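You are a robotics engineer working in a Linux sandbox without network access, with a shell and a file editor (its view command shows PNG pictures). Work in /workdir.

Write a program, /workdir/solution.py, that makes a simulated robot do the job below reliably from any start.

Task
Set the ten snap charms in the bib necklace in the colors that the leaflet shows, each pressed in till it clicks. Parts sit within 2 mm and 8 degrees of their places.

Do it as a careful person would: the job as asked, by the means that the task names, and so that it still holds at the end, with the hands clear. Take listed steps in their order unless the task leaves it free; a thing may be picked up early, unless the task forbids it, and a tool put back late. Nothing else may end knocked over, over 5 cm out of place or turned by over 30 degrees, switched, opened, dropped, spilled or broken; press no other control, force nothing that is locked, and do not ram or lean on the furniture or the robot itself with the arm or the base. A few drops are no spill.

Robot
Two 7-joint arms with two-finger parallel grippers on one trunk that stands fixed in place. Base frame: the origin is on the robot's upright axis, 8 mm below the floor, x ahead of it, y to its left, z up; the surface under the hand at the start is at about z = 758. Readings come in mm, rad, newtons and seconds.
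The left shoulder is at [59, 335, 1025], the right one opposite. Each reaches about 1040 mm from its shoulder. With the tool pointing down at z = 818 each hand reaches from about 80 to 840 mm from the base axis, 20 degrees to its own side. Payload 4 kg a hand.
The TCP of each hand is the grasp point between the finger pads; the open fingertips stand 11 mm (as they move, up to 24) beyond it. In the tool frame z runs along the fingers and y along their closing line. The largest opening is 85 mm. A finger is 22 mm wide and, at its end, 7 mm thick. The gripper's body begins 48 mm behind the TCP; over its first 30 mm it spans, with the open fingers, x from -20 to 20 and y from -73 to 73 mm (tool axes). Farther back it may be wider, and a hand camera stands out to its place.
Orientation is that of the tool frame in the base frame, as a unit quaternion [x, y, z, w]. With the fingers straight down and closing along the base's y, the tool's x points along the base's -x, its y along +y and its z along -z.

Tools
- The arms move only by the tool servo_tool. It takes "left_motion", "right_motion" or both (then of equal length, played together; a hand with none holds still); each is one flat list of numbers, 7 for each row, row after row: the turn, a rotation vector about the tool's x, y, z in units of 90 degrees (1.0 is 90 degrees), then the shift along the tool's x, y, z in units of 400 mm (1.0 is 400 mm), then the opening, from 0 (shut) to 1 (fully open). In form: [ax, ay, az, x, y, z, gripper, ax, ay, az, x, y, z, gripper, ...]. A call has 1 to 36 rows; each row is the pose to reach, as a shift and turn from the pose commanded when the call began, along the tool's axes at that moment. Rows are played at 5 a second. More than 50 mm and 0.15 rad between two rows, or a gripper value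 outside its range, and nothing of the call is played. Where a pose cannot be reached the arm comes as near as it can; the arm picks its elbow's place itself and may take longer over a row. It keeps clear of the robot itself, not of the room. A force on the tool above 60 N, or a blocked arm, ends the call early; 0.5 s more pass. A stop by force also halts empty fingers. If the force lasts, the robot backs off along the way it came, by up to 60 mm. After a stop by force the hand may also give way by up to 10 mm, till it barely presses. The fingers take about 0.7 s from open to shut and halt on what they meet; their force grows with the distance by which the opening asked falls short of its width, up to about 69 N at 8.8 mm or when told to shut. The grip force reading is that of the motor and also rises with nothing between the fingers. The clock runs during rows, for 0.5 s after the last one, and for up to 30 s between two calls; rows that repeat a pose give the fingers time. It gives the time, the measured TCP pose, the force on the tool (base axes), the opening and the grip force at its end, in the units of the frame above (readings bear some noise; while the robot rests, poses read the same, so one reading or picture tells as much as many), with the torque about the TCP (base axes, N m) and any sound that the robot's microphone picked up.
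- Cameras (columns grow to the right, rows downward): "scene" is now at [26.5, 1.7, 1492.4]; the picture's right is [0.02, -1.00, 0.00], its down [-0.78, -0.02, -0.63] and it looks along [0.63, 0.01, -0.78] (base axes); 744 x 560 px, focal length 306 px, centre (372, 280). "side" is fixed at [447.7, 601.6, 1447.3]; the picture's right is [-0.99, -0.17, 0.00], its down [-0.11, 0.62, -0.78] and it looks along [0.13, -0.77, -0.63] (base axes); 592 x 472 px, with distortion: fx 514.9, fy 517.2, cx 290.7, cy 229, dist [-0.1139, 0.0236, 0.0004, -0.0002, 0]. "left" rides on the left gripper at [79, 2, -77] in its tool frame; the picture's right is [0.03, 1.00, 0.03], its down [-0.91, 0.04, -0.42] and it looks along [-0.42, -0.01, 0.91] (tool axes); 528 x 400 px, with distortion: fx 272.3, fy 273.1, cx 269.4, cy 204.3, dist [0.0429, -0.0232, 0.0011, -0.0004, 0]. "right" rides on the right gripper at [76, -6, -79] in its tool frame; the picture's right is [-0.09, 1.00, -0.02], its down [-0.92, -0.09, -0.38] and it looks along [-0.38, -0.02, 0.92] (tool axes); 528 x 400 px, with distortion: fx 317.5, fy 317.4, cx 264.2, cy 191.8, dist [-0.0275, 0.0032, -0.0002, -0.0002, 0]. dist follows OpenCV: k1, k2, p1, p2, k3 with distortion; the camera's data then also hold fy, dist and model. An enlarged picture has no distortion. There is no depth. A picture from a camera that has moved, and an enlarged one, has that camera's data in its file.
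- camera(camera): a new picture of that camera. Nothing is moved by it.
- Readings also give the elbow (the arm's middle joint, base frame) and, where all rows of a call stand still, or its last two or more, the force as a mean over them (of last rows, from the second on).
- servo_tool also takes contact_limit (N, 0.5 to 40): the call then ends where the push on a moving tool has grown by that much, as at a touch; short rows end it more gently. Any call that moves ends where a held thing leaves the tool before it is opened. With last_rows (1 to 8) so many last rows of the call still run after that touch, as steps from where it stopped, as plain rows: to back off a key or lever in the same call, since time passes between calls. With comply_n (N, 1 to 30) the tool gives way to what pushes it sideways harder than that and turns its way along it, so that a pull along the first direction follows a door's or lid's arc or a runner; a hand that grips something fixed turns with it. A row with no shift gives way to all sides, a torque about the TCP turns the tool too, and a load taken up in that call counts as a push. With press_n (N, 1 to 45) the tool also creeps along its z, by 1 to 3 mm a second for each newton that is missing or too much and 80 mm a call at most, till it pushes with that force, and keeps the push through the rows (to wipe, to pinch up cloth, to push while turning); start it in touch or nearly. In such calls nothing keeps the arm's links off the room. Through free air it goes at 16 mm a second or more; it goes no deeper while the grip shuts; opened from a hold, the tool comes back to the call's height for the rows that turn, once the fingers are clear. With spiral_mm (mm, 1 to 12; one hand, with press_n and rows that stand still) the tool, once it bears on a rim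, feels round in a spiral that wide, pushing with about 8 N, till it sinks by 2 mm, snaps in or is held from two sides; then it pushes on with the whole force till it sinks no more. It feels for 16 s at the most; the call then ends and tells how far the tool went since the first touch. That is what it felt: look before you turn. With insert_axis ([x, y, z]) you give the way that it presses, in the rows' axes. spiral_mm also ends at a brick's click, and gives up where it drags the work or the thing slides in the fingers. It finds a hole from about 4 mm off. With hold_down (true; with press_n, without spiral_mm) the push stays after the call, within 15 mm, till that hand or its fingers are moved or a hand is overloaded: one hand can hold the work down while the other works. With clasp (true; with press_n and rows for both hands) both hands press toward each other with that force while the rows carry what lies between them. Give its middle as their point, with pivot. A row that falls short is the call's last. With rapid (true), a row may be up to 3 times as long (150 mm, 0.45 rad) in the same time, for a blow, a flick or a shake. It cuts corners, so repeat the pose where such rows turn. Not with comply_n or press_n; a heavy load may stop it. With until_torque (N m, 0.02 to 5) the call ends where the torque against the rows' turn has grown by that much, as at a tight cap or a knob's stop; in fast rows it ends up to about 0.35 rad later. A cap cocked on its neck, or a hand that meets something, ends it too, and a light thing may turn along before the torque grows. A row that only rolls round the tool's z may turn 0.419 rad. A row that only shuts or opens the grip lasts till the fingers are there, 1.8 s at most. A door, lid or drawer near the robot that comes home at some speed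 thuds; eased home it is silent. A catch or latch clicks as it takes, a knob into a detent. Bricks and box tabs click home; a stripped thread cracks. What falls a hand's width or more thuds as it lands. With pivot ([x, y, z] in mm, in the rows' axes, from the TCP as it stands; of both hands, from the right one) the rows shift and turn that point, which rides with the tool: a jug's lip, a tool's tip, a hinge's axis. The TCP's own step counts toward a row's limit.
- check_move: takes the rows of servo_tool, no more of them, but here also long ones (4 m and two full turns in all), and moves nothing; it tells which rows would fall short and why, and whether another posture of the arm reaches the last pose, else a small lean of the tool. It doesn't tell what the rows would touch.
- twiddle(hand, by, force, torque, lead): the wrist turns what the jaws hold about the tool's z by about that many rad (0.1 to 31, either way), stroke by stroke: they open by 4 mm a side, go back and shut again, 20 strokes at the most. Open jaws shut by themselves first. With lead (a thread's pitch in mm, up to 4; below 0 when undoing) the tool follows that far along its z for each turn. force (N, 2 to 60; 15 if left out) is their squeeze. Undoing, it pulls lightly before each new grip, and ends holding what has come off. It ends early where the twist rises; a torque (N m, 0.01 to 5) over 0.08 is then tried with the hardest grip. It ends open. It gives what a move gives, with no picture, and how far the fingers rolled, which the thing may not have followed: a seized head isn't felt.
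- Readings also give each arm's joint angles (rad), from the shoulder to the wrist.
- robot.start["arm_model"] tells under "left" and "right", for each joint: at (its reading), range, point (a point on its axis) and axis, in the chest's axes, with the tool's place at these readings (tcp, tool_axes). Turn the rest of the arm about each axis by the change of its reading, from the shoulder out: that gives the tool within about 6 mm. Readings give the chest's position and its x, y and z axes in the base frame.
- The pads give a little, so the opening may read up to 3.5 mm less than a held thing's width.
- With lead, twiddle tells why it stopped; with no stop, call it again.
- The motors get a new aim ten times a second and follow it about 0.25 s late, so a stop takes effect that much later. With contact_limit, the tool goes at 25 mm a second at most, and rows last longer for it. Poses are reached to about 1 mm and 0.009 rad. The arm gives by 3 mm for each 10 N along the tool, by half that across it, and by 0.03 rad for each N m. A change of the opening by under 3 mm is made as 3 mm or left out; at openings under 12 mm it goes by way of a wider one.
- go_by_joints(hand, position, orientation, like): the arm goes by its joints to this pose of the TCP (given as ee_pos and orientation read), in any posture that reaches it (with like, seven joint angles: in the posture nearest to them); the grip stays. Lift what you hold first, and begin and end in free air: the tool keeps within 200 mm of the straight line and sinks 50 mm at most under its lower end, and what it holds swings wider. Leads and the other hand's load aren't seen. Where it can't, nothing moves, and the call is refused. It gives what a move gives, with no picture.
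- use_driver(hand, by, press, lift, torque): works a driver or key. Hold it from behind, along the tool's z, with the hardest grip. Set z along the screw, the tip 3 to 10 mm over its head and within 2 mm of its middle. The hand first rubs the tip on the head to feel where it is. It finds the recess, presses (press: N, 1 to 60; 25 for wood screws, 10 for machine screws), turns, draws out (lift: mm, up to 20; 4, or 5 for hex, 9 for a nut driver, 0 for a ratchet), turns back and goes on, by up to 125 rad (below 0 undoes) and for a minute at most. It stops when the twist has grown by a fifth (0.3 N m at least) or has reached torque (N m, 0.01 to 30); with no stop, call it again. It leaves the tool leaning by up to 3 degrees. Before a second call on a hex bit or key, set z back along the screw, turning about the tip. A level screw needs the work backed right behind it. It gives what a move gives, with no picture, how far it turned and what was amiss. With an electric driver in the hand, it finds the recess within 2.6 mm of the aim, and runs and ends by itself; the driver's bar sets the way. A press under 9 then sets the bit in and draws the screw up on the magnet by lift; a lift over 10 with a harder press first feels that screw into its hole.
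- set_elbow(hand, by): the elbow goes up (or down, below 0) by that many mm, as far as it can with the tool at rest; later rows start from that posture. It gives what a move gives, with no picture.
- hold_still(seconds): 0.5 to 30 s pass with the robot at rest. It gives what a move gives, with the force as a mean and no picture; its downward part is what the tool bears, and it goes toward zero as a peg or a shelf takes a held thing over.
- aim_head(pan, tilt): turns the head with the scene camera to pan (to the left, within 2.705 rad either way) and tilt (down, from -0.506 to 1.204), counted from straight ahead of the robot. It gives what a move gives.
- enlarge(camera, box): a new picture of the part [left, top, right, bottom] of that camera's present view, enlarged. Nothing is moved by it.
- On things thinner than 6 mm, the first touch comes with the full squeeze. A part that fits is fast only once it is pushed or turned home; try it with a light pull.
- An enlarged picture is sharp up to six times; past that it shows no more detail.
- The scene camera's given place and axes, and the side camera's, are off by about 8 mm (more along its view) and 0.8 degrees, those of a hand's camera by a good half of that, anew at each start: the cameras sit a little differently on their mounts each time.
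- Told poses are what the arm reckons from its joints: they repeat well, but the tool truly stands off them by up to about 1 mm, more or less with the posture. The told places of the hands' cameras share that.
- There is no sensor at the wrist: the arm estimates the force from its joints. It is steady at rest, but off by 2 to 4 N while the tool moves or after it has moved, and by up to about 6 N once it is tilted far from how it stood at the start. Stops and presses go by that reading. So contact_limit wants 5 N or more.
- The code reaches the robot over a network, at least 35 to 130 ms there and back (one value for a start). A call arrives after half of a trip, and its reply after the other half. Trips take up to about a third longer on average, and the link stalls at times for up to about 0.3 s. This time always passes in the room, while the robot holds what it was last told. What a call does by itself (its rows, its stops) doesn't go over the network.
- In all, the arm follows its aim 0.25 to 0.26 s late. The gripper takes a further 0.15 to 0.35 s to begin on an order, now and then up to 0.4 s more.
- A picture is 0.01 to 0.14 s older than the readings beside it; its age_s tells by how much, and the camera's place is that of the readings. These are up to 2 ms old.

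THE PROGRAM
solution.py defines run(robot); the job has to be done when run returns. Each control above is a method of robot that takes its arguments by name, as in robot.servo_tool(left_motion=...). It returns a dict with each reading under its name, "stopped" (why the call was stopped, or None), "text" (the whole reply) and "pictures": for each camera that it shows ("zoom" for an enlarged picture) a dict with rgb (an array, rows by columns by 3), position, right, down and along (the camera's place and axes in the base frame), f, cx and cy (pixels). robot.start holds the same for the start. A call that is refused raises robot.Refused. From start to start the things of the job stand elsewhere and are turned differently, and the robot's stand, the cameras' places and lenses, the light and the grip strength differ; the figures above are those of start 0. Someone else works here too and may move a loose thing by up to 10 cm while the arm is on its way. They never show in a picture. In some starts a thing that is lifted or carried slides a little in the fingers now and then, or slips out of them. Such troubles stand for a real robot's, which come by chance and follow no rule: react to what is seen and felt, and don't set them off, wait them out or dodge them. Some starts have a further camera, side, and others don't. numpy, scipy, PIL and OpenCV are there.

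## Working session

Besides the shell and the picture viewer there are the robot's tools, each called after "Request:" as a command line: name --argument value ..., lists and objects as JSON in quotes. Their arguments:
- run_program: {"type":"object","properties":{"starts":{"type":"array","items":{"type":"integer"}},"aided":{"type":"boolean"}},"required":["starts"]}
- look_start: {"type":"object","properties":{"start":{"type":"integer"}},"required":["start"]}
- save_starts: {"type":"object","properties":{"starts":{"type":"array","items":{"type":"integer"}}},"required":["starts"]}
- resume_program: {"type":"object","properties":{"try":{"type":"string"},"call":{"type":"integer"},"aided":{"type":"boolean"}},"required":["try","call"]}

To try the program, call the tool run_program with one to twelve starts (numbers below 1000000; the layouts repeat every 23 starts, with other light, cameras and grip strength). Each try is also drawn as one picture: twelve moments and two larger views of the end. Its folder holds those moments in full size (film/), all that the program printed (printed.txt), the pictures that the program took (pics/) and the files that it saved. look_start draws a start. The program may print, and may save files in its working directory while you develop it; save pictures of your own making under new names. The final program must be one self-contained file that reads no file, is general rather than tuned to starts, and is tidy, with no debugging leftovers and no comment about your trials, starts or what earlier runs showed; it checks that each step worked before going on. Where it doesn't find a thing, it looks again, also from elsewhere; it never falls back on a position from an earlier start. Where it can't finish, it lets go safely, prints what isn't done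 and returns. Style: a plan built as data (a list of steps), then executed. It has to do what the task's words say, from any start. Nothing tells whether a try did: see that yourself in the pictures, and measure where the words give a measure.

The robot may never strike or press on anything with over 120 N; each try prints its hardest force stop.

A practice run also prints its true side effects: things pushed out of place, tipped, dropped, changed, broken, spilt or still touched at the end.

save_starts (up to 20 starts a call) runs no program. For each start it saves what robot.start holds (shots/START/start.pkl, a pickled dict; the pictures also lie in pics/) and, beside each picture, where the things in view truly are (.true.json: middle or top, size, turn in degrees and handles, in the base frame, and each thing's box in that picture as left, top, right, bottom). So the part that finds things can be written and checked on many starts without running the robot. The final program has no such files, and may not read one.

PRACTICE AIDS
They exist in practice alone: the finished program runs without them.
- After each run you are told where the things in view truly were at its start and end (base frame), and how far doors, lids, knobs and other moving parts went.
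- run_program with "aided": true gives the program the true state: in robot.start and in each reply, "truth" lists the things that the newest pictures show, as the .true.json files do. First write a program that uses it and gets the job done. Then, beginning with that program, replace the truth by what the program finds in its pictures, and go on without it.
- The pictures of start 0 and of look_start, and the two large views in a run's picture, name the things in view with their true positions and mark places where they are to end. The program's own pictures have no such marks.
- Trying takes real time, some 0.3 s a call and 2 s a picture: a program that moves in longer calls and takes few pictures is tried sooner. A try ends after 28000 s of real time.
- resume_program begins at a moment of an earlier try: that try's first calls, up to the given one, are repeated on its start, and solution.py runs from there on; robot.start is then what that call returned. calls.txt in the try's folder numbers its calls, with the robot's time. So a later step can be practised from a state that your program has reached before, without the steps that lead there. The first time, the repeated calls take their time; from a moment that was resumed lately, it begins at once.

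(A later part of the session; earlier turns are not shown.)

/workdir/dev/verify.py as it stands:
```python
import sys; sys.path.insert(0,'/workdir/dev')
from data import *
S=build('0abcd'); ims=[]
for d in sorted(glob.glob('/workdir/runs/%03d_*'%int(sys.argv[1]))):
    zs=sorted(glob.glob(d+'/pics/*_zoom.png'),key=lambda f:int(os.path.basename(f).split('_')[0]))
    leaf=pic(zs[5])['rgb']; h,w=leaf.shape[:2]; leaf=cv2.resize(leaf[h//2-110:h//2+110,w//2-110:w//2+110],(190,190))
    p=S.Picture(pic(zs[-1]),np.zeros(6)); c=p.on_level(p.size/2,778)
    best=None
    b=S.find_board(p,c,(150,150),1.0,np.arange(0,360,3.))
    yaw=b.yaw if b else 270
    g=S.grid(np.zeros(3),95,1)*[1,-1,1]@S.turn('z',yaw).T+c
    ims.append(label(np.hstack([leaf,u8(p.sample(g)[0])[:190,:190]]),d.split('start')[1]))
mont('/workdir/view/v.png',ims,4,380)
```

Request:
run_program --starts '[1012,1013,1014,1015,1016,1017,1018,1019,1020,1021,1022]'

```text
start 1012: the program ran to its end; ended at 633 s after 403 calls; force stops 0; side effects: none; picture: runs/036_start1012/film.png
truly, at the start (base frame, mm): necklace board middle [593.0, -128.0, 770.0], turned 61.0 degrees; snap charm middle [607.0, 83.0, 780.0], turned -94.0 degrees; snap charm middle [684.0, 163.0, 765.0], turned -30.0 degrees; snap charm middle [670.0, 204.0, 765.0], turned 166.0 degrees; snap charm middle [755.0, 75.0, 765.0], turned -29.0 degrees; snap charm middle [667.0, 63.0, 778.0], turned 138.0 degrees; snap charm middle [569.0, 86.0, 780.0], turned -94.0 degrees; snap charm middle [697.0, 93.0, 778.0], turned -9.0 degrees; snap charm middle [727.0, 168.0, 765.0], turned -172.0 degrees; snap charm middle [727.0, 37.0, 765.0], turned 38.0 degrees; snap charm middle [644.0, 97.0, 778.0], turned 14.0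 degrees; charm holder middle [646.0, 100.0, 767.0], turned -94.0 degrees; order slip middle [671.0, 454.0, 758.0], turned -98.0 degrees; hang tag middle [792.0, 416.0, 758.0], turned -93.0 degrees
truly, at the end (base frame, mm): necklace board middle [593.0, -128.0, 770.0], turned 61.0 degrees; snap charm middle [559.0, -163.0, 786.0], turned -155.0 degrees; snap charm middle [589.0, -108.0, 786.0], turned -80.0 degrees; snap charm middle [574.0, -136.0, 786.0], turned -174.0 degrees; snap charm middle [605.0, -81.0, 786.0], turned -21.0 degrees; snap charm middle [590.0, -163.0, 786.0], turned 123.0 degrees; snap charm middle [606.0, -135.0, 786.0], turned -119.0 degrees; snap charm middle [621.0, -108.0, 786.0], turned -67.0 degrees; snap charm middle [622.0, -162.0, 786.0], turned 160.0 degrees; snap charm middle [637.0, -135.0, 786.0], turned 103.0 degrees; snap charm middle [653.0, -162.0, 786.0], turned -52.0 degrees; bracelet sleeve middle [561.0, -632.0, 764.0], turned -98.0 degrees; order slip middle [671.0, 454.0, 758.0], turned -98.0 degrees; sold stamp middle [520.0, -737.0, 794.0], turned -98.0 degrees
truly, parts that move: label printer print button slides from 0 (shut) to 2 (open) mm: -0 at the start, -0 to -0 on the way, -0 at the end; label printer power button slides from 0 (shut) to 2 (open) mm: -0 at the start, -0 to -0 on the way, -0 at the end; seal embosser handle turns from 0 (shut) to 18 (open) degrees: -0 at the start, -0 to -0 on the way, -0 at the end; label printer lid turns from 0 (shut) to 100 (open) degrees: -0 at the start, -0 to -0 on the way, -0 at the end
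All ten charms have clicked into their sockets.

start 1013: the program ran to its end; ended at 803 s after 533 calls; force stops 0; side effects: none; picture: runs/036_start1013/film.png
truly, at the start (base frame, mm): necklace board middle [554.0, -118.0, 761.0], turned -84.0 degrees; snap charm middle [631.0, 99.0, 770.0], turned -87.0 degrees; snap charm middle [656.0, 234.0, 755.0], turned -10.0 degrees; snap charm middle [675.0, 84.0, 768.0], turned -27.0 degrees; snap charm middle [637.0, 192.0, 755.0], turned -13.0 degrees; snap charm middle [531.0, 106.0, 768.0], turned -162.0 degrees; snap charm middle [499.0, 72.0, 768.0], turned 61.0 degrees; snap charm middle [506.0, 131.0, 770.0], turned -87.0 degrees; snap charm middle [590.0, 176.0, 755.0], turned -106.0 degrees; snap charm middle [547.0, 134.0, 770.0], turned -87.0 degrees; snap charm middle [643.0, 61.0, 755.0], turned 175.0 degrees; charm holder middle [589.0, 116.0, 757.0], turned -87.0 degrees; order slip middle [552.0, 467.0, 748.0], turned -91.0 degrees; hang tag middle [676.0, 444.0, 748.0], turned -86.0 degrees; flower brooch middle [549.0, 577.0, 752.0], turned 179.0 degrees; leaflet middle [796.0, -244.0, 942.0], turned -93.0 degrees
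truly, at the end (base frame, mm): necklace board middle [554.0, -118.0, 761.0], turned -84.0 degrees; snap charm middle [563.0, -64.0, 779.0], turned -85.0 degrees; snap charm middle [570.0, -134.0, 779.0], turned -28.0 degrees; snap charm middle [567.0, -99.0, 779.0], turned -4.0 degrees; snap charm middle [573.0, -168.0, 779.0], turned -60.0 degrees; snap charm middle [535.0, -85.0, 779.0], turned -102.0 degrees; snap charm middle [538.0, -119.0, 779.0], turned -40.0 degrees; snap charm middle [542.0, -154.0, 779.0], turned -132.0 degrees; snap charm middle [510.0, -139.0, 779.0], turned 168.0 degrees; snap charm middle [507.0, -105.0, 779.0], turned -40.0 degrees; snap charm middle [478.0, -125.0, 779.0], turned -134.0 degrees; order slip middle [552.0, 467.0, 748.0], turned -91.0 degrees; flower brooch middle [549.0, 577.0, 752.0], turned 179.0 degrees; bracelet sleeve middle [575.0, -624.0, 754.0], turned -91.0 degrees; hang tag middle [676.0, 444.0, 748.0], turned -86.0 degrees
truly, parts that move: label printer print button slides from 0 (shut) to 2 (open) mm: -0 at the start, -0 to -0 on the way, -0 at the end; label printer power button slides from 0 (shut) to 2 (open) mm: -0 at the start, -0 to -0 on the way, -0 at the end; seal embosser handle turns from 0 (shut) to 18 (open) degrees: -0 at the start, -0 to -0 on the way, -0 at the end; label printer lid turns from 0 (shut) to 100 (open) degrees: -0 at the start, -0 to -0 on the way, -0 at the end; code scanner power button slides from 0 (shut) to 2 (open) mm: -0 at the start, -0 to -0 on the way, -0 at the end
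All ten charms have clicked into their sockets.

start 1014: the program ran to its end; ended at 807 s after 463 calls; force stops 0; side effects: none; picture: runs/036_start1014/film.png
truly, at the start (base frame, mm): necklace board middle [620.0, -130.0, 753.0], turned 157.0 degrees; snap charm middle [589.0, 188.0, 748.0], turned 16.0 degrees; snap charm middle [662.0, 129.0, 762.0], turned -79.0 degrees; snap charm middle [638.0, 161.0, 761.0], turned -162.0 degrees; snap charm middle [582.0, 230.0, 748.0], turned 146.0 degrees; snap charm middle [539.0, 125.0, 761.0], turned 157.0 degrees; snap charm middle [545.0, 88.0, 761.0], turned -86.0 degrees; snap charm middle [588.0, 76.0, 748.0], turned 114.0 degrees; snap charm middle [652.0, 209.0, 748.0], turned 113.0 degrees; snap charm middle [769.0, 198.0, 748.0], turned -73.0 degrees; snap charm middle [687.0, 132.0, 761.0], turned -102.0 degrees; charm holder middle [618.0, 140.0, 750.0], turned -79.0 degrees; order slip middle [511.0, 476.0, 741.0], turned -79.0 degrees; code scanner power button middle [896.0, 256.0, 1005.0], slid to -0.0 (shut 0.0, open 2.0); hang tag middle [638.0, 480.0, 741.0], turned -74.0 degrees; code scanner middle [871.0, 251.0, 872.0], turned -79.0 degrees
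truly, at the end (base frame, mm): necklace board middle [619.0, -130.0, 753.0], turned 157.0 degrees; snap charm middle [570.0, -123.0, 770.0], turned -86.0 degrees; snap charm middle [600.0, -136.0, 770.0], turned -110.0 degrees; snap charm middle [629.0, -148.0, 770.0], turned 148.0 degrees; snap charm middle [659.0, -160.0, 770.0], turned 115.0 degrees; snap charm middle [655.0, -128.0, 770.0], turned 82.0 degrees; snap charm middle [625.0, -116.0, 770.0], turned -96.0 degrees; snap charm middle [596.0, -104.0, 770.0], turned 161.0 degrees; snap charm middle [651.0, -97.0, 770.0], turned 74.0 degrees; snap charm middle [621.0, -84.0, 770.0], turned -129.0 degrees; snap charm middle [646.0, -65.0, 770.0], turned -99.0 degrees; order slip middle [511.0, 476.0, 741.0], turned -79.0 degrees; flower brooch middle [485.0, 583.0, 745.0], turned -169.0 degrees; bead bracelet middle [486.0, 685.0, 747.0]; gift box lid middle [614.0, 603.0, 768.0], turned -166.0 degrees; hang tag middle [638.0, 480.0, 741.0], turned -74.0 degrees
truly, parts that move: code scanner power button slides from 0 (shut) to 2 (open) mm: -0 at the start, -0 to -0 on the way, -0 at the end; label printer print button slides from 0 (shut) to 2 (open) mm: -0 at the start, -0 to -0 on the way, -0 at the end; label printer power button slides from 0 (shut) to 2 (open) mm: -0 at the start, -0 to -0 on the way, -0 at the end; seal embosser handle turns from 0 (shut) to 18 (open) degrees: -0 at the start, -0 to -0 on the way, -0 at the end; label printer lid turns from 0 (shut) to 100 (open) degrees: -0 at the start, -0 to -0 on the way, -0 at the end
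Setback in trying to set the charm in socket 9: the arm fell short of a pose
All ten charms have clicked into their sockets.

start 1015: the program ran to its end; ended at 701 s after 436 calls; force stops 0; side effects: none; picture: runs/036_start1015/film.png
truly, at the start (base frame, mm): necklace board middle [540.0, -36.0, 761.0], turned -120.0 degrees; snap charm middle [526.0, 155.0, 768.0], turned -92.0 degrees; snap charm middle [621.0, 255.0, 755.0], turned -95.0 degrees; snap charm middle [543.0, 266.0, 755.0], turned -91.0 degrees; snap charm middle [478.0, 211.0, 768.0], turned -19.0 degrees; snap charm middle [603.0, 152.0, 768.0], turned -92.0 degrees; snap charm middle [488.0, 156.0, 768.0], turned -92.0 degrees; snap charm middle [604.0, 192.0, 768.0], turned -92.0 degrees; snap charm middle [581.0, 270.0, 755.0], turned -39.0 degrees; snap charm middle [724.0, 185.0, 755.0], turned 81.0 degrees; snap charm middle [565.0, 153.0, 768.0], turned -92.0 degrees; order slip middle [514.0, 530.0, 747.0], turned -87.0 degrees; hang tag middle [640.0, 516.0, 747.0], turned -82.0 degrees; seal embosser handle middle [823.0, 434.0, 831.0], turned to -0.0 degrees (shut 0.0, open 18.0); charm holder middle [565.0, 173.0, 756.0], turned -92.0 degrees; code scanner power button middle [863.0, 256.0, 1011.0], slid to -0.0 (shut 0.0, open 2.0)
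truly, at the end (base frame, mm): necklace board middle [540.0, -36.0, 761.0], turned -120.0 degrees; snap charm middle [581.0, 3.0, 779.0], turned -75.0 degrees; snap charm middle [562.0, -28.0, 779.0], turned -123.0 degrees; snap charm middle [544.0, -59.0, 779.0], turned -71.0 degrees; snap charm middle [526.0, -90.0, 779.0], turned -59.0 degrees; snap charm middle [545.0, 3.0, 779.0], turned -73.0 degrees; snap charm middle [526.0, -28.0, 779.0], turned -67.0 degrees; snap charm middle [508.0, -59.0, 779.0], turned -108.0 degrees; snap charm middle [508.0, 4.0, 779.0], turned -113.0 degrees; snap charm middle [490.0, -27.0, 779.0], turned 103.0 degrees; snap charm middle [472.0, 4.0, 779.0], turned -165.0 degrees; order slip middle [514.0, 530.0, 747.0], turned -87.0 degrees; flower brooch middle [504.0, 639.0, 751.0], turned -177.0 degrees; bracelet sleeve middle [617.0, -557.0, 753.0], turned -87.0 degrees; hang tag middle [640.0, 516.0, 747.0], turned -82.0 degrees; charm holder middle [565.0, 173.0, 756.0], turned -92.0 degrees
truly, parts that move: seal embosser handle turns from 0 (shut) to 18 (open) degrees: -0 at the start, -0 to -0 on the way, -0 at the end; code scanner power button slides from 0 (shut) to 2 (open) mm: -0 at the start, -0 to -0 on the way, -0 at the end; label printer print button slides from 0 (shut) to 2 (open) mm: -0 at the start, -0 to -0 on the way, -0 at the end; label printer power button slides from 0 (shut) to 2 (open) mm: -0 at the start, -0 to -0 on the way, -0 at the end; label printer lid turns from 0 (shut) to 100 (open) degrees: -0 at the start, -0 to -0 on the way, -0 at the end
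Setback in trying to set the charm in socket 9: the charm slipped out of the fingers
All ten charms have clicked into their sockets.

start 1016: the program ran to its end; ended at 864 s after 537 calls; force stops 0; side effects: none; picture: runs/036_start1016/film.png
truly, at the start (base frame, mm): necklace board middle [577.0, -209.0, 770.0], turned 129.0 degrees; snap charm middle [533.0, 17.0, 781.0], turned -108.0 degrees; snap charm middle [604.0, 19.0, 776.0], turned 11.0 degrees; snap charm middle [710.0, 52.0, 776.0], turned 66.0 degrees; snap charm middle [624.0, 74.0, 764.0], turned -66.0 degrees; snap charm middle [578.0, -19.0, 777.0], turned -86.0 degrees; snap charm middle [618.0, -16.0, 777.0], turned -86.0 degrees; snap charm middle [670.0, 13.0, 776.0], turned 135.0 degrees; snap charm middle [628.0, 130.0, 764.0], turned 112.0 degrees; snap charm middle [580.0, 80.0, 764.0], turned 101.0 degrees; snap charm middle [549.0, -93.0, 764.0], turned 32.0 degrees; charm holder middle [616.0, 6.0, 765.0], turned -86.0 degrees; leaflet middle [850.0, -338.0, 951.0], turned -90.0 degrees; order slip middle [578.0, 364.0, 757.0], turned -90.0 degrees; label printer print button middle [854.0, -143.0, 844.0], slid to -0.0 (shut 0.0, open 2.0)
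truly, at the end (base frame, mm): necklace board middle [577.0, -209.0, 770.0], turned 129.0 degrees; snap charm middle [533.0, -177.0, 787.0], turned -71.0 degrees; snap charm middle [555.0, -204.0, 787.0], turned 19.0 degrees; snap charm middle [577.0, -231.0, 787.0], turned -6.0 degrees; snap charm middle [598.0, -258.0, 787.0], turned -124.0 degrees; snap charm middle [611.0, -226.0, 787.0], turned -101.0 degrees; snap charm middle [589.0, -199.0, 787.0], turned -62.0 degrees; snap charm middle [567.0, -172.0, 787.0], turned 152.0 degrees; snap charm middle [602.0, -167.0, 787.0], turned 86.0 degrees; snap charm middle [623.0, -194.0, 787.0], turned 70.0 degrees; snap charm middle [636.0, -161.0, 787.0], turned 51.0 degrees; flower brooch middle [573.0, 474.0, 760.0], turned -180.0 degrees; order slip middle [578.0, 364.0, 757.0], turned -90.0 degrees; bead bracelet middle [593.0, 574.0, 763.0]; gift box lid middle [703.0, 470.0, 783.0], turned -177.0 degrees
truly, parts that move: label printer print button slides from 0 (shut) to 2 (open) mm: -0 at the start, -0 to -0 on the way, -0 at the end; label printer power button slides from 0 (shut) to 2 (open) mm: -0 at the start, -0 to -0 on the way, -0 at the end; code scanner power button slides from 0 (shut) to 2 (open) mm: -0 at the start, -0 to -0 on the way, -0 at the end; label printer lid turns from 0 (shut) to 100 (open) degrees: -0 at the start, -0 to -0 on the way, -0 at the end; seal embosser handle turns from 0 (shut) to 18 (open) degrees: -0 at the start, -0 to -0 on the way, -0 at the end; impulse sealer jaw turns from 0 (shut) to 24 (open) degrees: -0 at the start, -0 to -0 on the way, -0 at the end
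Setback in trying to set the charm in socket 10: no charm is where one was seen
Setback in trying to set the charm in socket 10: the arm fell short of a pose
All ten charms have clicked into their sockets.

start 1017: the program ran to its end; ended at 631 s after 388 calls; force stops 0; side effects: none; picture: runs/036_start1017/film.png
truly, at the start (base frame, mm): necklace board middle [612.0, -220.0, 770.0], turned -91.0 degrees; snap charm middle [663.0, 27.0, 777.0], turned -166.0 degrees; snap charm middle [582.0, 47.0, 777.0], turned 167.0 degrees; snap charm middle [547.0, 93.0, 777.0], turned -117.0 degrees; snap charm middle [588.0, 138.0, 765.0], turned 92.0 degrees; snap charm middle [658.0, 123.0, 765.0], turned 160.0 degrees; snap charm middle [548.0, 39.0, 778.0], turned -104.0 degrees; snap charm middle [718.0, -40.0, 765.0], turned -174.0 degrees; snap charm middle [705.0, -10.0, 777.0], turned 51.0 degrees; snap charm middle [696.0, 133.0, 765.0], turned 105.0 degrees; snap charm middle [716.0, 45.0, 777.0], turned 85.0 degrees; charm holder middle [624.0, 40.0, 766.0], turned -104.0 degrees; order slip middle [585.0, 370.0, 758.0], turned -91.0 degrees; hang tag middle [710.0, 347.0, 758.0], turned -86.0 degrees; code scanner power button middle [913.0, 72.0, 1022.0], slid to -0.0 (shut 0.0, open 2.0); seal embosser handle middle [885.0, 253.0, 847.0], turned to -0.0 degrees (shut 0.0, open 18.0)
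truly, at the end (base frame, mm): necklace board middle [611.0, -220.0, 770.0], turned -91.0 degrees; snap charm middle [625.0, -173.0, 786.0], turned 149.0 degrees; snap charm middle [625.0, -205.0, 786.0], turned 88.0 degrees; snap charm middle [624.0, -236.0, 786.0], turned 126.0 degrees; snap charm middle [624.0, -267.0, 786.0], turned 20.0 degrees; snap charm middle [598.0, -188.0, 786.0], turned 138.0 degrees; snap charm middle [597.0, -220.0, 786.0], turned -155.0 degrees; snap charm middle [596.0, -251.0, 786.0], turned -179.0 degrees; snap charm middle [570.0, -204.0, 786.0], turned 48.0 degrees; snap charm middle [569.0, -235.0, 786.0], turned 90.0 degrees; snap charm middle [542.0, -219.0, 786.0], turned 66.0 degrees; flower brooch middle [583.0, 480.0, 763.0], turned 179.0 degrees; order slip middle [585.0, 370.0, 758.0], turned -91.0 degrees; bead bracelet middle [606.0, 580.0, 764.0]
truly, parts that move: code scanner power button slides from 0 (shut) to 2 (open) mm: -0 at the start, -0 to -0 on the way, -0 at the end; seal embosser handle turns from 0 (shut) to 18 (open) degrees: -0 at the start, -0 to -0 on the way, -0 at the end; label printer print button slides from 0 (shut) to 2 (open) mm: -0 at the start, -0 to -0 on the way, -0 at the end; label printer power button slides from 0 (shut) to 2 (open) mm: -0 at the start, -0 to -0 on the way, -0 at the end; label printer lid turns from 0 (shut) to 100 (open) degrees: -0 at the start, -0 to -0 on the way, -0 at the end
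All ten charms have clicked into their sockets.

start 1018: the program ran to its end; ended at 786 s after 497 calls; force stops 0; side effects: none; picture: runs/036_start1018/film.png
truly, at the start (base frame, mm): necklace board middle [590.0, -76.0, 760.0], turned -68.0 degrees; snap charm middle [577.0, 125.0, 766.0], turned -82.0 degrees; snap charm middle [575.0, 217.0, 754.0], turned -141.0 degrees; snap charm middle [672.0, 275.0, 754.0], turned -179.0 degrees; snap charm middle [535.0, 161.0, 766.0], turned -82.0 degrees; snap charm middle [633.0, 118.0, 766.0], turned -149.0 degrees; snap charm middle [538.0, 83.0, 754.0], turned 179.0 degrees; snap charm middle [546.0, 263.0, 754.0], turned -38.0 degrees; snap charm middle [614.0, 254.0, 754.0], turned 12.0 degrees; snap charm middle [703.0, 159.0, 766.0], turned 40.0 degrees; snap charm middle [611.0, 153.0, 766.0], turned -45.0 degrees; leaflet middle [888.0, -165.0, 941.0], turned -82.0 degrees; order slip middle [520.0, 492.0, 747.0], turned -82.0 degrees; charm holder middle [610.0, 151.0, 755.0], turned -82.0 degrees; label printer print button middle [864.0, 28.0, 834.0], slid to -0.0 (shut 0.0, open 2.0); hang tag middle [647.0, 490.0, 747.0], turned -77.0 degrees
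truly, at the end (base frame, mm): necklace board middle [590.0, -76.0, 760.0], turned -67.0 degrees; snap charm middle [584.0, -26.0, 776.0], turned -103.0 degrees; snap charm middle [596.0, -56.0, 776.0], turned 115.0 degrees; snap charm middle [609.0, -86.0, 776.0], turned 91.0 degrees; snap charm middle [621.0, -116.0, 776.0], turned -133.0 degrees; snap charm middle [564.0, -52.0, 776.0], turned -176.0 degrees; snap charm middle [576.0, -82.0, 776.0], turned -173.0 degrees; snap charm middle [589.0, -112.0, 776.0], turned -96.0 degrees; snap charm middle [557.0, -107.0, 776.0], turned -37.0 degrees; snap charm middle [544.0, -77.0, 776.0], turned 35.0 degrees; snap charm middle [525.0, -103.0, 776.0], turned -56.0 degrees; order slip middle [520.0, 492.0, 747.0], turned -82.0 degrees; flower brooch middle [499.0, 600.0, 751.0], turned -172.0 degrees; hang tag middle [647.0, 490.0, 747.0], turned -77.0 degrees; gift box lid middle [629.0, 614.0, 774.0], turned -169.0 degrees; bead bracelet middle [505.0, 702.0, 753.0]
truly, parts that move: label printer print button slides from 0 (shut) to 2 (open) mm: -0 at the start, -0 to -0 on the way, -0 at the end; label printer power button slides from 0 (shut) to 2 (open) mm: -0 at the start, -0 to -0 on the way, -0 at the end; label printer lid turns from 0 (shut) to 100 (open) degrees: -0 at the start, -0 to -0 on the way, -0 at the end; seal embosser handle turns from 0 (shut) to 18 (open) degrees: -0 at the start, -0 to -0 on the way, -0 at the end; code scanner power button slides from 0 (shut) to 2 (open) mm: -0 at the start, -0 to -0 on the way, -0 at the end
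Setback in trying to set the charm in socket 2: the charm is no longer where it was
All ten charms have clicked into their sockets.

start 1019: the program ran to its end; ended at 649 s after 419 calls; force stops 0; side effects: none; picture: runs/036_start1019/film.png
truly, at the start (base frame, mm): necklace board middle [648.0, -171.0, 769.0], turned -101.0 degrees; snap charm middle [622.0, 13.0, 777.0], turned 116.0 degrees; snap charm middle [598.0, -27.0, 763.0], turned -24.0 degrees; snap charm middle [588.0, 124.0, 763.0], turned -104.0 degrees; snap charm middle [704.0, 160.0, 763.0], turned -125.0 degrees; snap charm middle [586.0, 8.0, 777.0], turned -24.0 degrees; snap charm middle [603.0, 38.0, 776.0], turned 24.0 degrees; snap charm middle [671.0, 6.0, 776.0], turned -166.0 degrees; snap charm middle [639.0, 88.0, 763.0], turned 9.0 degrees; snap charm middle [762.0, 30.0, 763.0], turned 2.0 degrees; snap charm middle [761.0, 67.0, 763.0], turned 10.0 degrees; order slip middle [566.0, 378.0, 755.0], turned -82.0 degrees; charm holder middle [654.0, 38.0, 764.0], turned -81.0 degrees
truly, at the end (base frame, mm): necklace board middle [648.0, -171.0, 769.0], turned -101.0 degrees; snap charm middle [673.0, -121.0, 787.0], turned 143.0 degrees; snap charm middle [659.0, -192.0, 787.0], turned 4.0 degrees; snap charm middle [666.0, -156.0, 787.0], turned -104.0 degrees; snap charm middle [652.0, -227.0, 787.0], turned -168.0 degrees; snap charm middle [639.0, -133.0, 787.0], turned -87.0 degrees; snap charm middle [632.0, -168.0, 787.0], turned -35.0 degrees; snap charm middle [625.0, -203.0, 787.0], turned 168.0 degrees; snap charm middle [605.0, -145.0, 787.0], turned -87.0 degrees; snap charm middle [598.0, -180.0, 787.0], turned -4.0 degrees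; snap charm middle [571.0, -156.0, 787.0], turned 7.0 degrees; flower brooch middle [545.0, 486.0, 759.0], turned -172.0 degrees; order slip middle [566.0, 378.0, 755.0], turned -82.0 degrees; bead bracelet middle [550.0, 588.0, 760.0]; gift box lid middle [674.0, 500.0, 781.0], turned -169.0 degrees; gift box middle [674.0, 500.0, 770.0], turned -169.0 degrees
truly, parts that move: label printer power button slides from 0 (shut) to 2 (open) mm: -0 at the start, -0 to -0 on the way, -0 at the end; label printer print button slides from 0 (shut) to 2 (open) mm: -0 at the start, -0 to -0 on the way, -0 at the end; label printer lid turns from 0 (shut) to 100 (open) degrees: -0 at the start, -0 to -0 on the way, -0 at the end; seal embosser handle turns from 0 (shut) to 18 (open) degrees: -0 at the start, -0 to -0 on the way, -0 at the end; code scanner power button slides from 0 (shut) to 2 (open) mm: -0 at the start, -0 to -0 on the way, -0 at the end
All ten charms have clicked into their sockets.

start 1020: the program ran to its end; ended at 648 s after 397 calls; force stops 0; side effects: none; picture: runs/036_start1020/film.png
truly, at the start (base frame, mm): necklace board middle [591.0, 37.0, 771.0], turned 96.0 degrees; snap charm middle [610.0, 206.0, 777.0], turned 91.0 degrees; snap charm middle [555.0, 168.0, 777.0], turned -125.0 degrees; snap charm middle [488.0, 212.0, 777.0], turned -72.0 degrees; snap charm middle [631.0, 313.0, 765.0], turned 56.0 degrees; snap charm middle [643.0, 238.0, 776.0], turned 171.0 degrees; snap charm middle [502.0, 171.0, 777.0], turned -72.0 degrees; snap charm middle [664.0, 204.0, 776.0], turned 72.0 degrees; snap charm middle [566.0, 285.0, 765.0], turned 76.0 degrees; snap charm middle [553.0, 336.0, 765.0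], turned -135.0 degrees; snap charm middle [574.0, 194.0, 777.0], turned -72.0 degrees; eyelet press lever middle [748.0, 687.0, 1012.0], turned to -0.0 degrees (shut 0.0, open 50.0); order slip middle [489.0, 569.0, 757.0], turned -82.0 degrees; hang tag middle [616.0, 567.0, 757.0], turned -77.0 degrees; gift box lid middle [598.0, 691.0, 784.0], turned -169.0 degrees; gift box middle [598.0, 691.0, 772.0], turned -169.0 degrees
truly, at the end (base frame, mm): necklace board middle [591.0, 36.0, 771.0], turned 96.0 degrees; snap charm middle [582.0, -19.0, 789.0], turned 101.0 degrees; snap charm middle [574.0, 52.0, 789.0], turned -105.0 degrees; snap charm middle [578.0, 17.0, 789.0], turned -85.0 degrees; snap charm middle [570.0, 88.0, 789.0], turned -47.0 degrees; snap charm middle [603.0, 74.0, 789.0], turned -163.0 degrees; snap charm middle [607.0, 38.0, 789.0], turned -97.0 degrees; snap charm middle [611.0, 3.0, 789.0], turned 57.0 degrees; snap charm middle [640.0, 24.0, 789.0], turned -21.0 degrees; snap charm middle [636.0, 59.0, 789.0], turned -96.0 degrees; snap charm middle [669.0, 45.0, 789.0], turned -102.0 degrees; order slip middle [489.0, 569.0, 757.0], turned -82.0 degrees; flower brooch middle [468.0, 677.0, 761.0], turned 8.0 degrees; charm holder middle [567.0, 215.0, 765.0], turned -72.0 degrees; hang tag middle [616.0, 567.0, 757.0], turned -77.0 degrees; bracelet sleeve middle [697.0, -503.0, 763.0], turned -82.0 degrees
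truly, parts that move: eyelet press lever turns from 0 (shut) to 50 (open) degrees: -0 at the start, -0 to -0 on the way, -0 at the end; label printer print button slides from 0 (shut) to 2 (open) mm: -0 at the start, -0 to -0 on the way, -0 at the end; label printer power button slides from 0 (shut) to 2 (open) mm: -0 at the start, -0 to -0 on the way, -0 at the end; label printer lid turns from 0 (shut) to 100 (open) degrees: -0 at the start, -0 to -0 on the way, -0 at the end; seal embosser handle turns from 0 (shut) to 18 (open) degrees: -0 at the start, -0 to -0 on the way, -0 at the end; code scanner power button slides from 0 (shut) to 2 (open) mm: -0 at the start, -0 to -0 on the way, -0 at the end
All ten charms have clicked into their sockets.

start 1021: the program ran to its end; ended at 1106 s after 603 calls; force stops 0; side effects: none; picture: runs/036_start1021/film.png
truly, at the start (base frame, mm): necklace board middle [617.0, -178.0, 760.0], turned -112.0 degrees; snap charm middle [602.0, 142.0, 755.0], turned 66.0 degrees; snap charm middle [698.0, 63.0, 767.0], turned -95.0 degrees; snap charm middle [575.0, 76.0, 767.0], turned 126.0 degrees; snap charm middle [692.0, 190.0, 755.0], turned -176.0 degrees; snap charm middle [604.0, 61.0, 768.0], turned -85.0 degrees; snap charm middle [623.0, 99.0, 767.0], turned 169.0 degrees; snap charm middle [558.0, 209.0, 756.0], turned -5.0 degrees; snap charm middle [681.0, 154.0, 755.0], turned 47.0 degrees; snap charm middle [782.0, 175.0, 756.0], turned 32.0 degrees; snap charm middle [643.0, 64.0, 768.0], turned -85.0 degrees; charm holder middle [641.0, 85.0, 756.0], turned -85.0 degrees; order slip middle [573.0, 430.0, 747.0], turned -85.0 degrees
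truly, at the end (base frame, mm): necklace board middle [617.0, -178.0, 760.0], turned -112.0 degrees; snap charm middle [649.0, -136.0, 778.0], turned 13.0 degrees; snap charm middle [636.0, -168.0, 778.0], turned -71.0 degrees; snap charm middle [623.0, -199.0, 778.0], turned 75.0 degrees; snap charm middle [610.0, -231.0, 778.0], turned 111.0 degrees; snap charm middle [615.0, -140.0, 778.0], turned -101.0 degrees; snap charm middle [602.0, -172.0, 778.0], turned -147.0 degrees; snap charm middle [589.0, -204.0, 778.0], turned -163.0 degrees; snap charm middle [581.0, -145.0, 778.0], turned -30.0 degrees; snap charm middle [568.0, -177.0, 778.0], turned -136.0 degrees; snap charm middle [547.0, -149.0, 778.0], turned -95.0 degrees; order slip middle [573.0, 430.0, 747.0], turned -85.0 degrees; flower brooch middle [559.0, 539.0, 751.0], turned -175.0 degrees; bead bracelet middle [571.0, 641.0, 753.0]
truly, parts that move: label printer print button slides from 0 (shut) to 2 (open) mm: -0 at the start, -0 to -0 on the way, -0 at the end; label printer power button slides from 0 (shut) to 2 (open) mm: -0 at the start, -0 to -0 on the way, -0 at the end; label printer lid turns from 0 (shut) to 100 (open) degrees: -0 at the start, -0 to -0 on the way, -0 at the end; seal embosser handle turns from 0 (shut) to 18 (open) degrees: -0 at the start, -0 to -0 on the way, -0 at the end; code scanner power button slides from 0 (shut) to 2 (open) mm: -0 at the start, -0 to -0 on the way, -0 at the end
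Setback in trying to set the charm in socket 9: no charm is where one was seen
Setback in trying to set the charm in socket 9: no charm is where one was seen
Setback in trying to set the charm in socket 9: no charm is where one was seen
Setback in trying to set the charm in socket 9: no charm is where one was seen
Setback in trying to set the charm in socket 9: no charm is where one was seen
Setback in trying to set the charm in socket 9: no charm is where one was seen
Setback in trying to set the charm in socket 9: no charm is where one was seen
Setback in trying to set the charm in socket 9: no charm is where one was seen
All ten charms have clicked into their sockets.

start 1022: the program ran to its end; ended at 714 s after 433 calls; force stops 0; side effects: none; picture: runs/036_start1022/film.png
truly, at the start (base frame, mm): necklace board middle [652.0, -72.0, 764.0], turned -84.0 degrees; snap charm middle [555.0, 232.0, 758.0], turned -110.0 degrees; snap charm middle [624.0, 144.0, 770.0], turned -26.0 degrees; snap charm middle [529.0, 141.0, 771.0], turned 112.0 degrees; snap charm middle [580.0, 163.0, 772.0], turned -80.0 degrees; snap charm middle [596.0, 212.0, 758.0], turned -12.0 degrees; snap charm middle [546.0, 116.0, 772.0], turned -80.0 degrees; snap charm middle [690.0, 123.0, 771.0], turned 25.0 degrees; snap charm middle [617.0, 82.0, 758.0], turned -110.0 degrees; snap charm middle [669.0, 228.0, 758.0], turned -55.0 degrees; snap charm middle [728.0, 152.0, 771.0], turned 132.0 degrees; charm holder middle [623.0, 150.0, 759.0], turned -80.0 degrees; order slip middle [524.0, 477.0, 751.0], turned -80.0 degrees; hang tag middle [651.0, 478.0, 751.0], turned -75.0 degrees; code scanner power button middle [903.0, 247.0, 1015.0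], slid to -0.0 (shut 0.0, open 2.0)
truly, at the end (base frame, mm): necklace board middle [652.0, -71.0, 764.0], turned -84.0 degrees; snap charm middle [670.0, -119.0, 780.0], turned 175.0 degrees; snap charm middle [664.0, -53.0, 780.0], turned -162.0 degrees; snap charm middle [667.0, -86.0, 780.0], turned 15.0 degrees; snap charm middle [660.0, -21.0, 780.0], turned -106.0 degrees; snap charm middle [640.0, -106.0, 780.0], turned -101.0 degrees; snap charm middle [637.0, -73.0, 780.0], turned -139.0 degrees; snap charm middle [633.0, -40.0, 780.0], turned -9.0 degrees; snap charm middle [607.0, -59.0, 780.0], turned -92.0 degrees; snap charm middle [610.0, -92.0, 780.0], turned -128.0 degrees; snap charm middle [580.0, -78.0, 780.0], turned 123.0 degrees; order slip middle [524.0, 477.0, 751.0], turned -80.0 degrees; flower brooch middle [501.0, 585.0, 756.0], turned -170.0 degrees; bead bracelet middle [504.0, 687.0, 756.0]; gift box lid middle [630.0, 602.0, 777.0], turned -167.0 degrees; hang tag middle [651.0, 478.0, 751.0], turned -75.0 degrees
truly, parts that move: code scanner power button slides from 0 (shut) to 2 (open) mm: -0 at the start, -0 to -0 on the way, -0 at the end; label printer power button slides from 0 (shut) to 2 (open) mm: -0 at the start, -0 to -0 on the way, -0 at the end; label printer print button slides from 0 (shut) to 2 (open) mm: -0 at the start, -0 to -0 on the way, -0 at the end; label printer lid turns from 0 (shut) to 100 (open) degrees: -0 at the start, -0 to -0 on the way, -0 at the end; seal embosser handle turns from 0 (shut) to 18 (open) degrees: -0 at the start, -0 to -0 on the way, -0 at the end
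All ten charms have clicked into their sockets.
```

```bash
cd /workdir && md5sum solution.py && python dev/verify.py 36 && ls runs | tail -15 && cat runs/036_start1021/printed.txt
```

```text
b42c9b07ff400851a6d35398ab5790fb  solution.py
033_start1010
033_start1011
034_start1009
035_start1009
036_start1012
036_start1013
036_start1014
036_start1015
036_start1016
036_start1017
036_start1018
036_start1019
036_start1020
036_start1021
036_start1022
Setback in trying to set the charm in socket 9: no charm is where one was seen
Setback in trying to set the charm in socket 9: no charm is where one was seen
Setback in trying to set the charm in socket 9: no charm is where one was seen
Setback in trying to set the charm in socket 9: no charm is where one was seen
Setback in trying to set the charm in socket 9: no charm is where one was seen
Setback in trying to set the charm in socket 9: no charm is where one was seen
Setback in trying to set the charm in socket 9: no charm is where one was seen
Setback in trying to set the charm in socket 9: no charm is where one was seen
All ten charms have clicked into their sockets.
```

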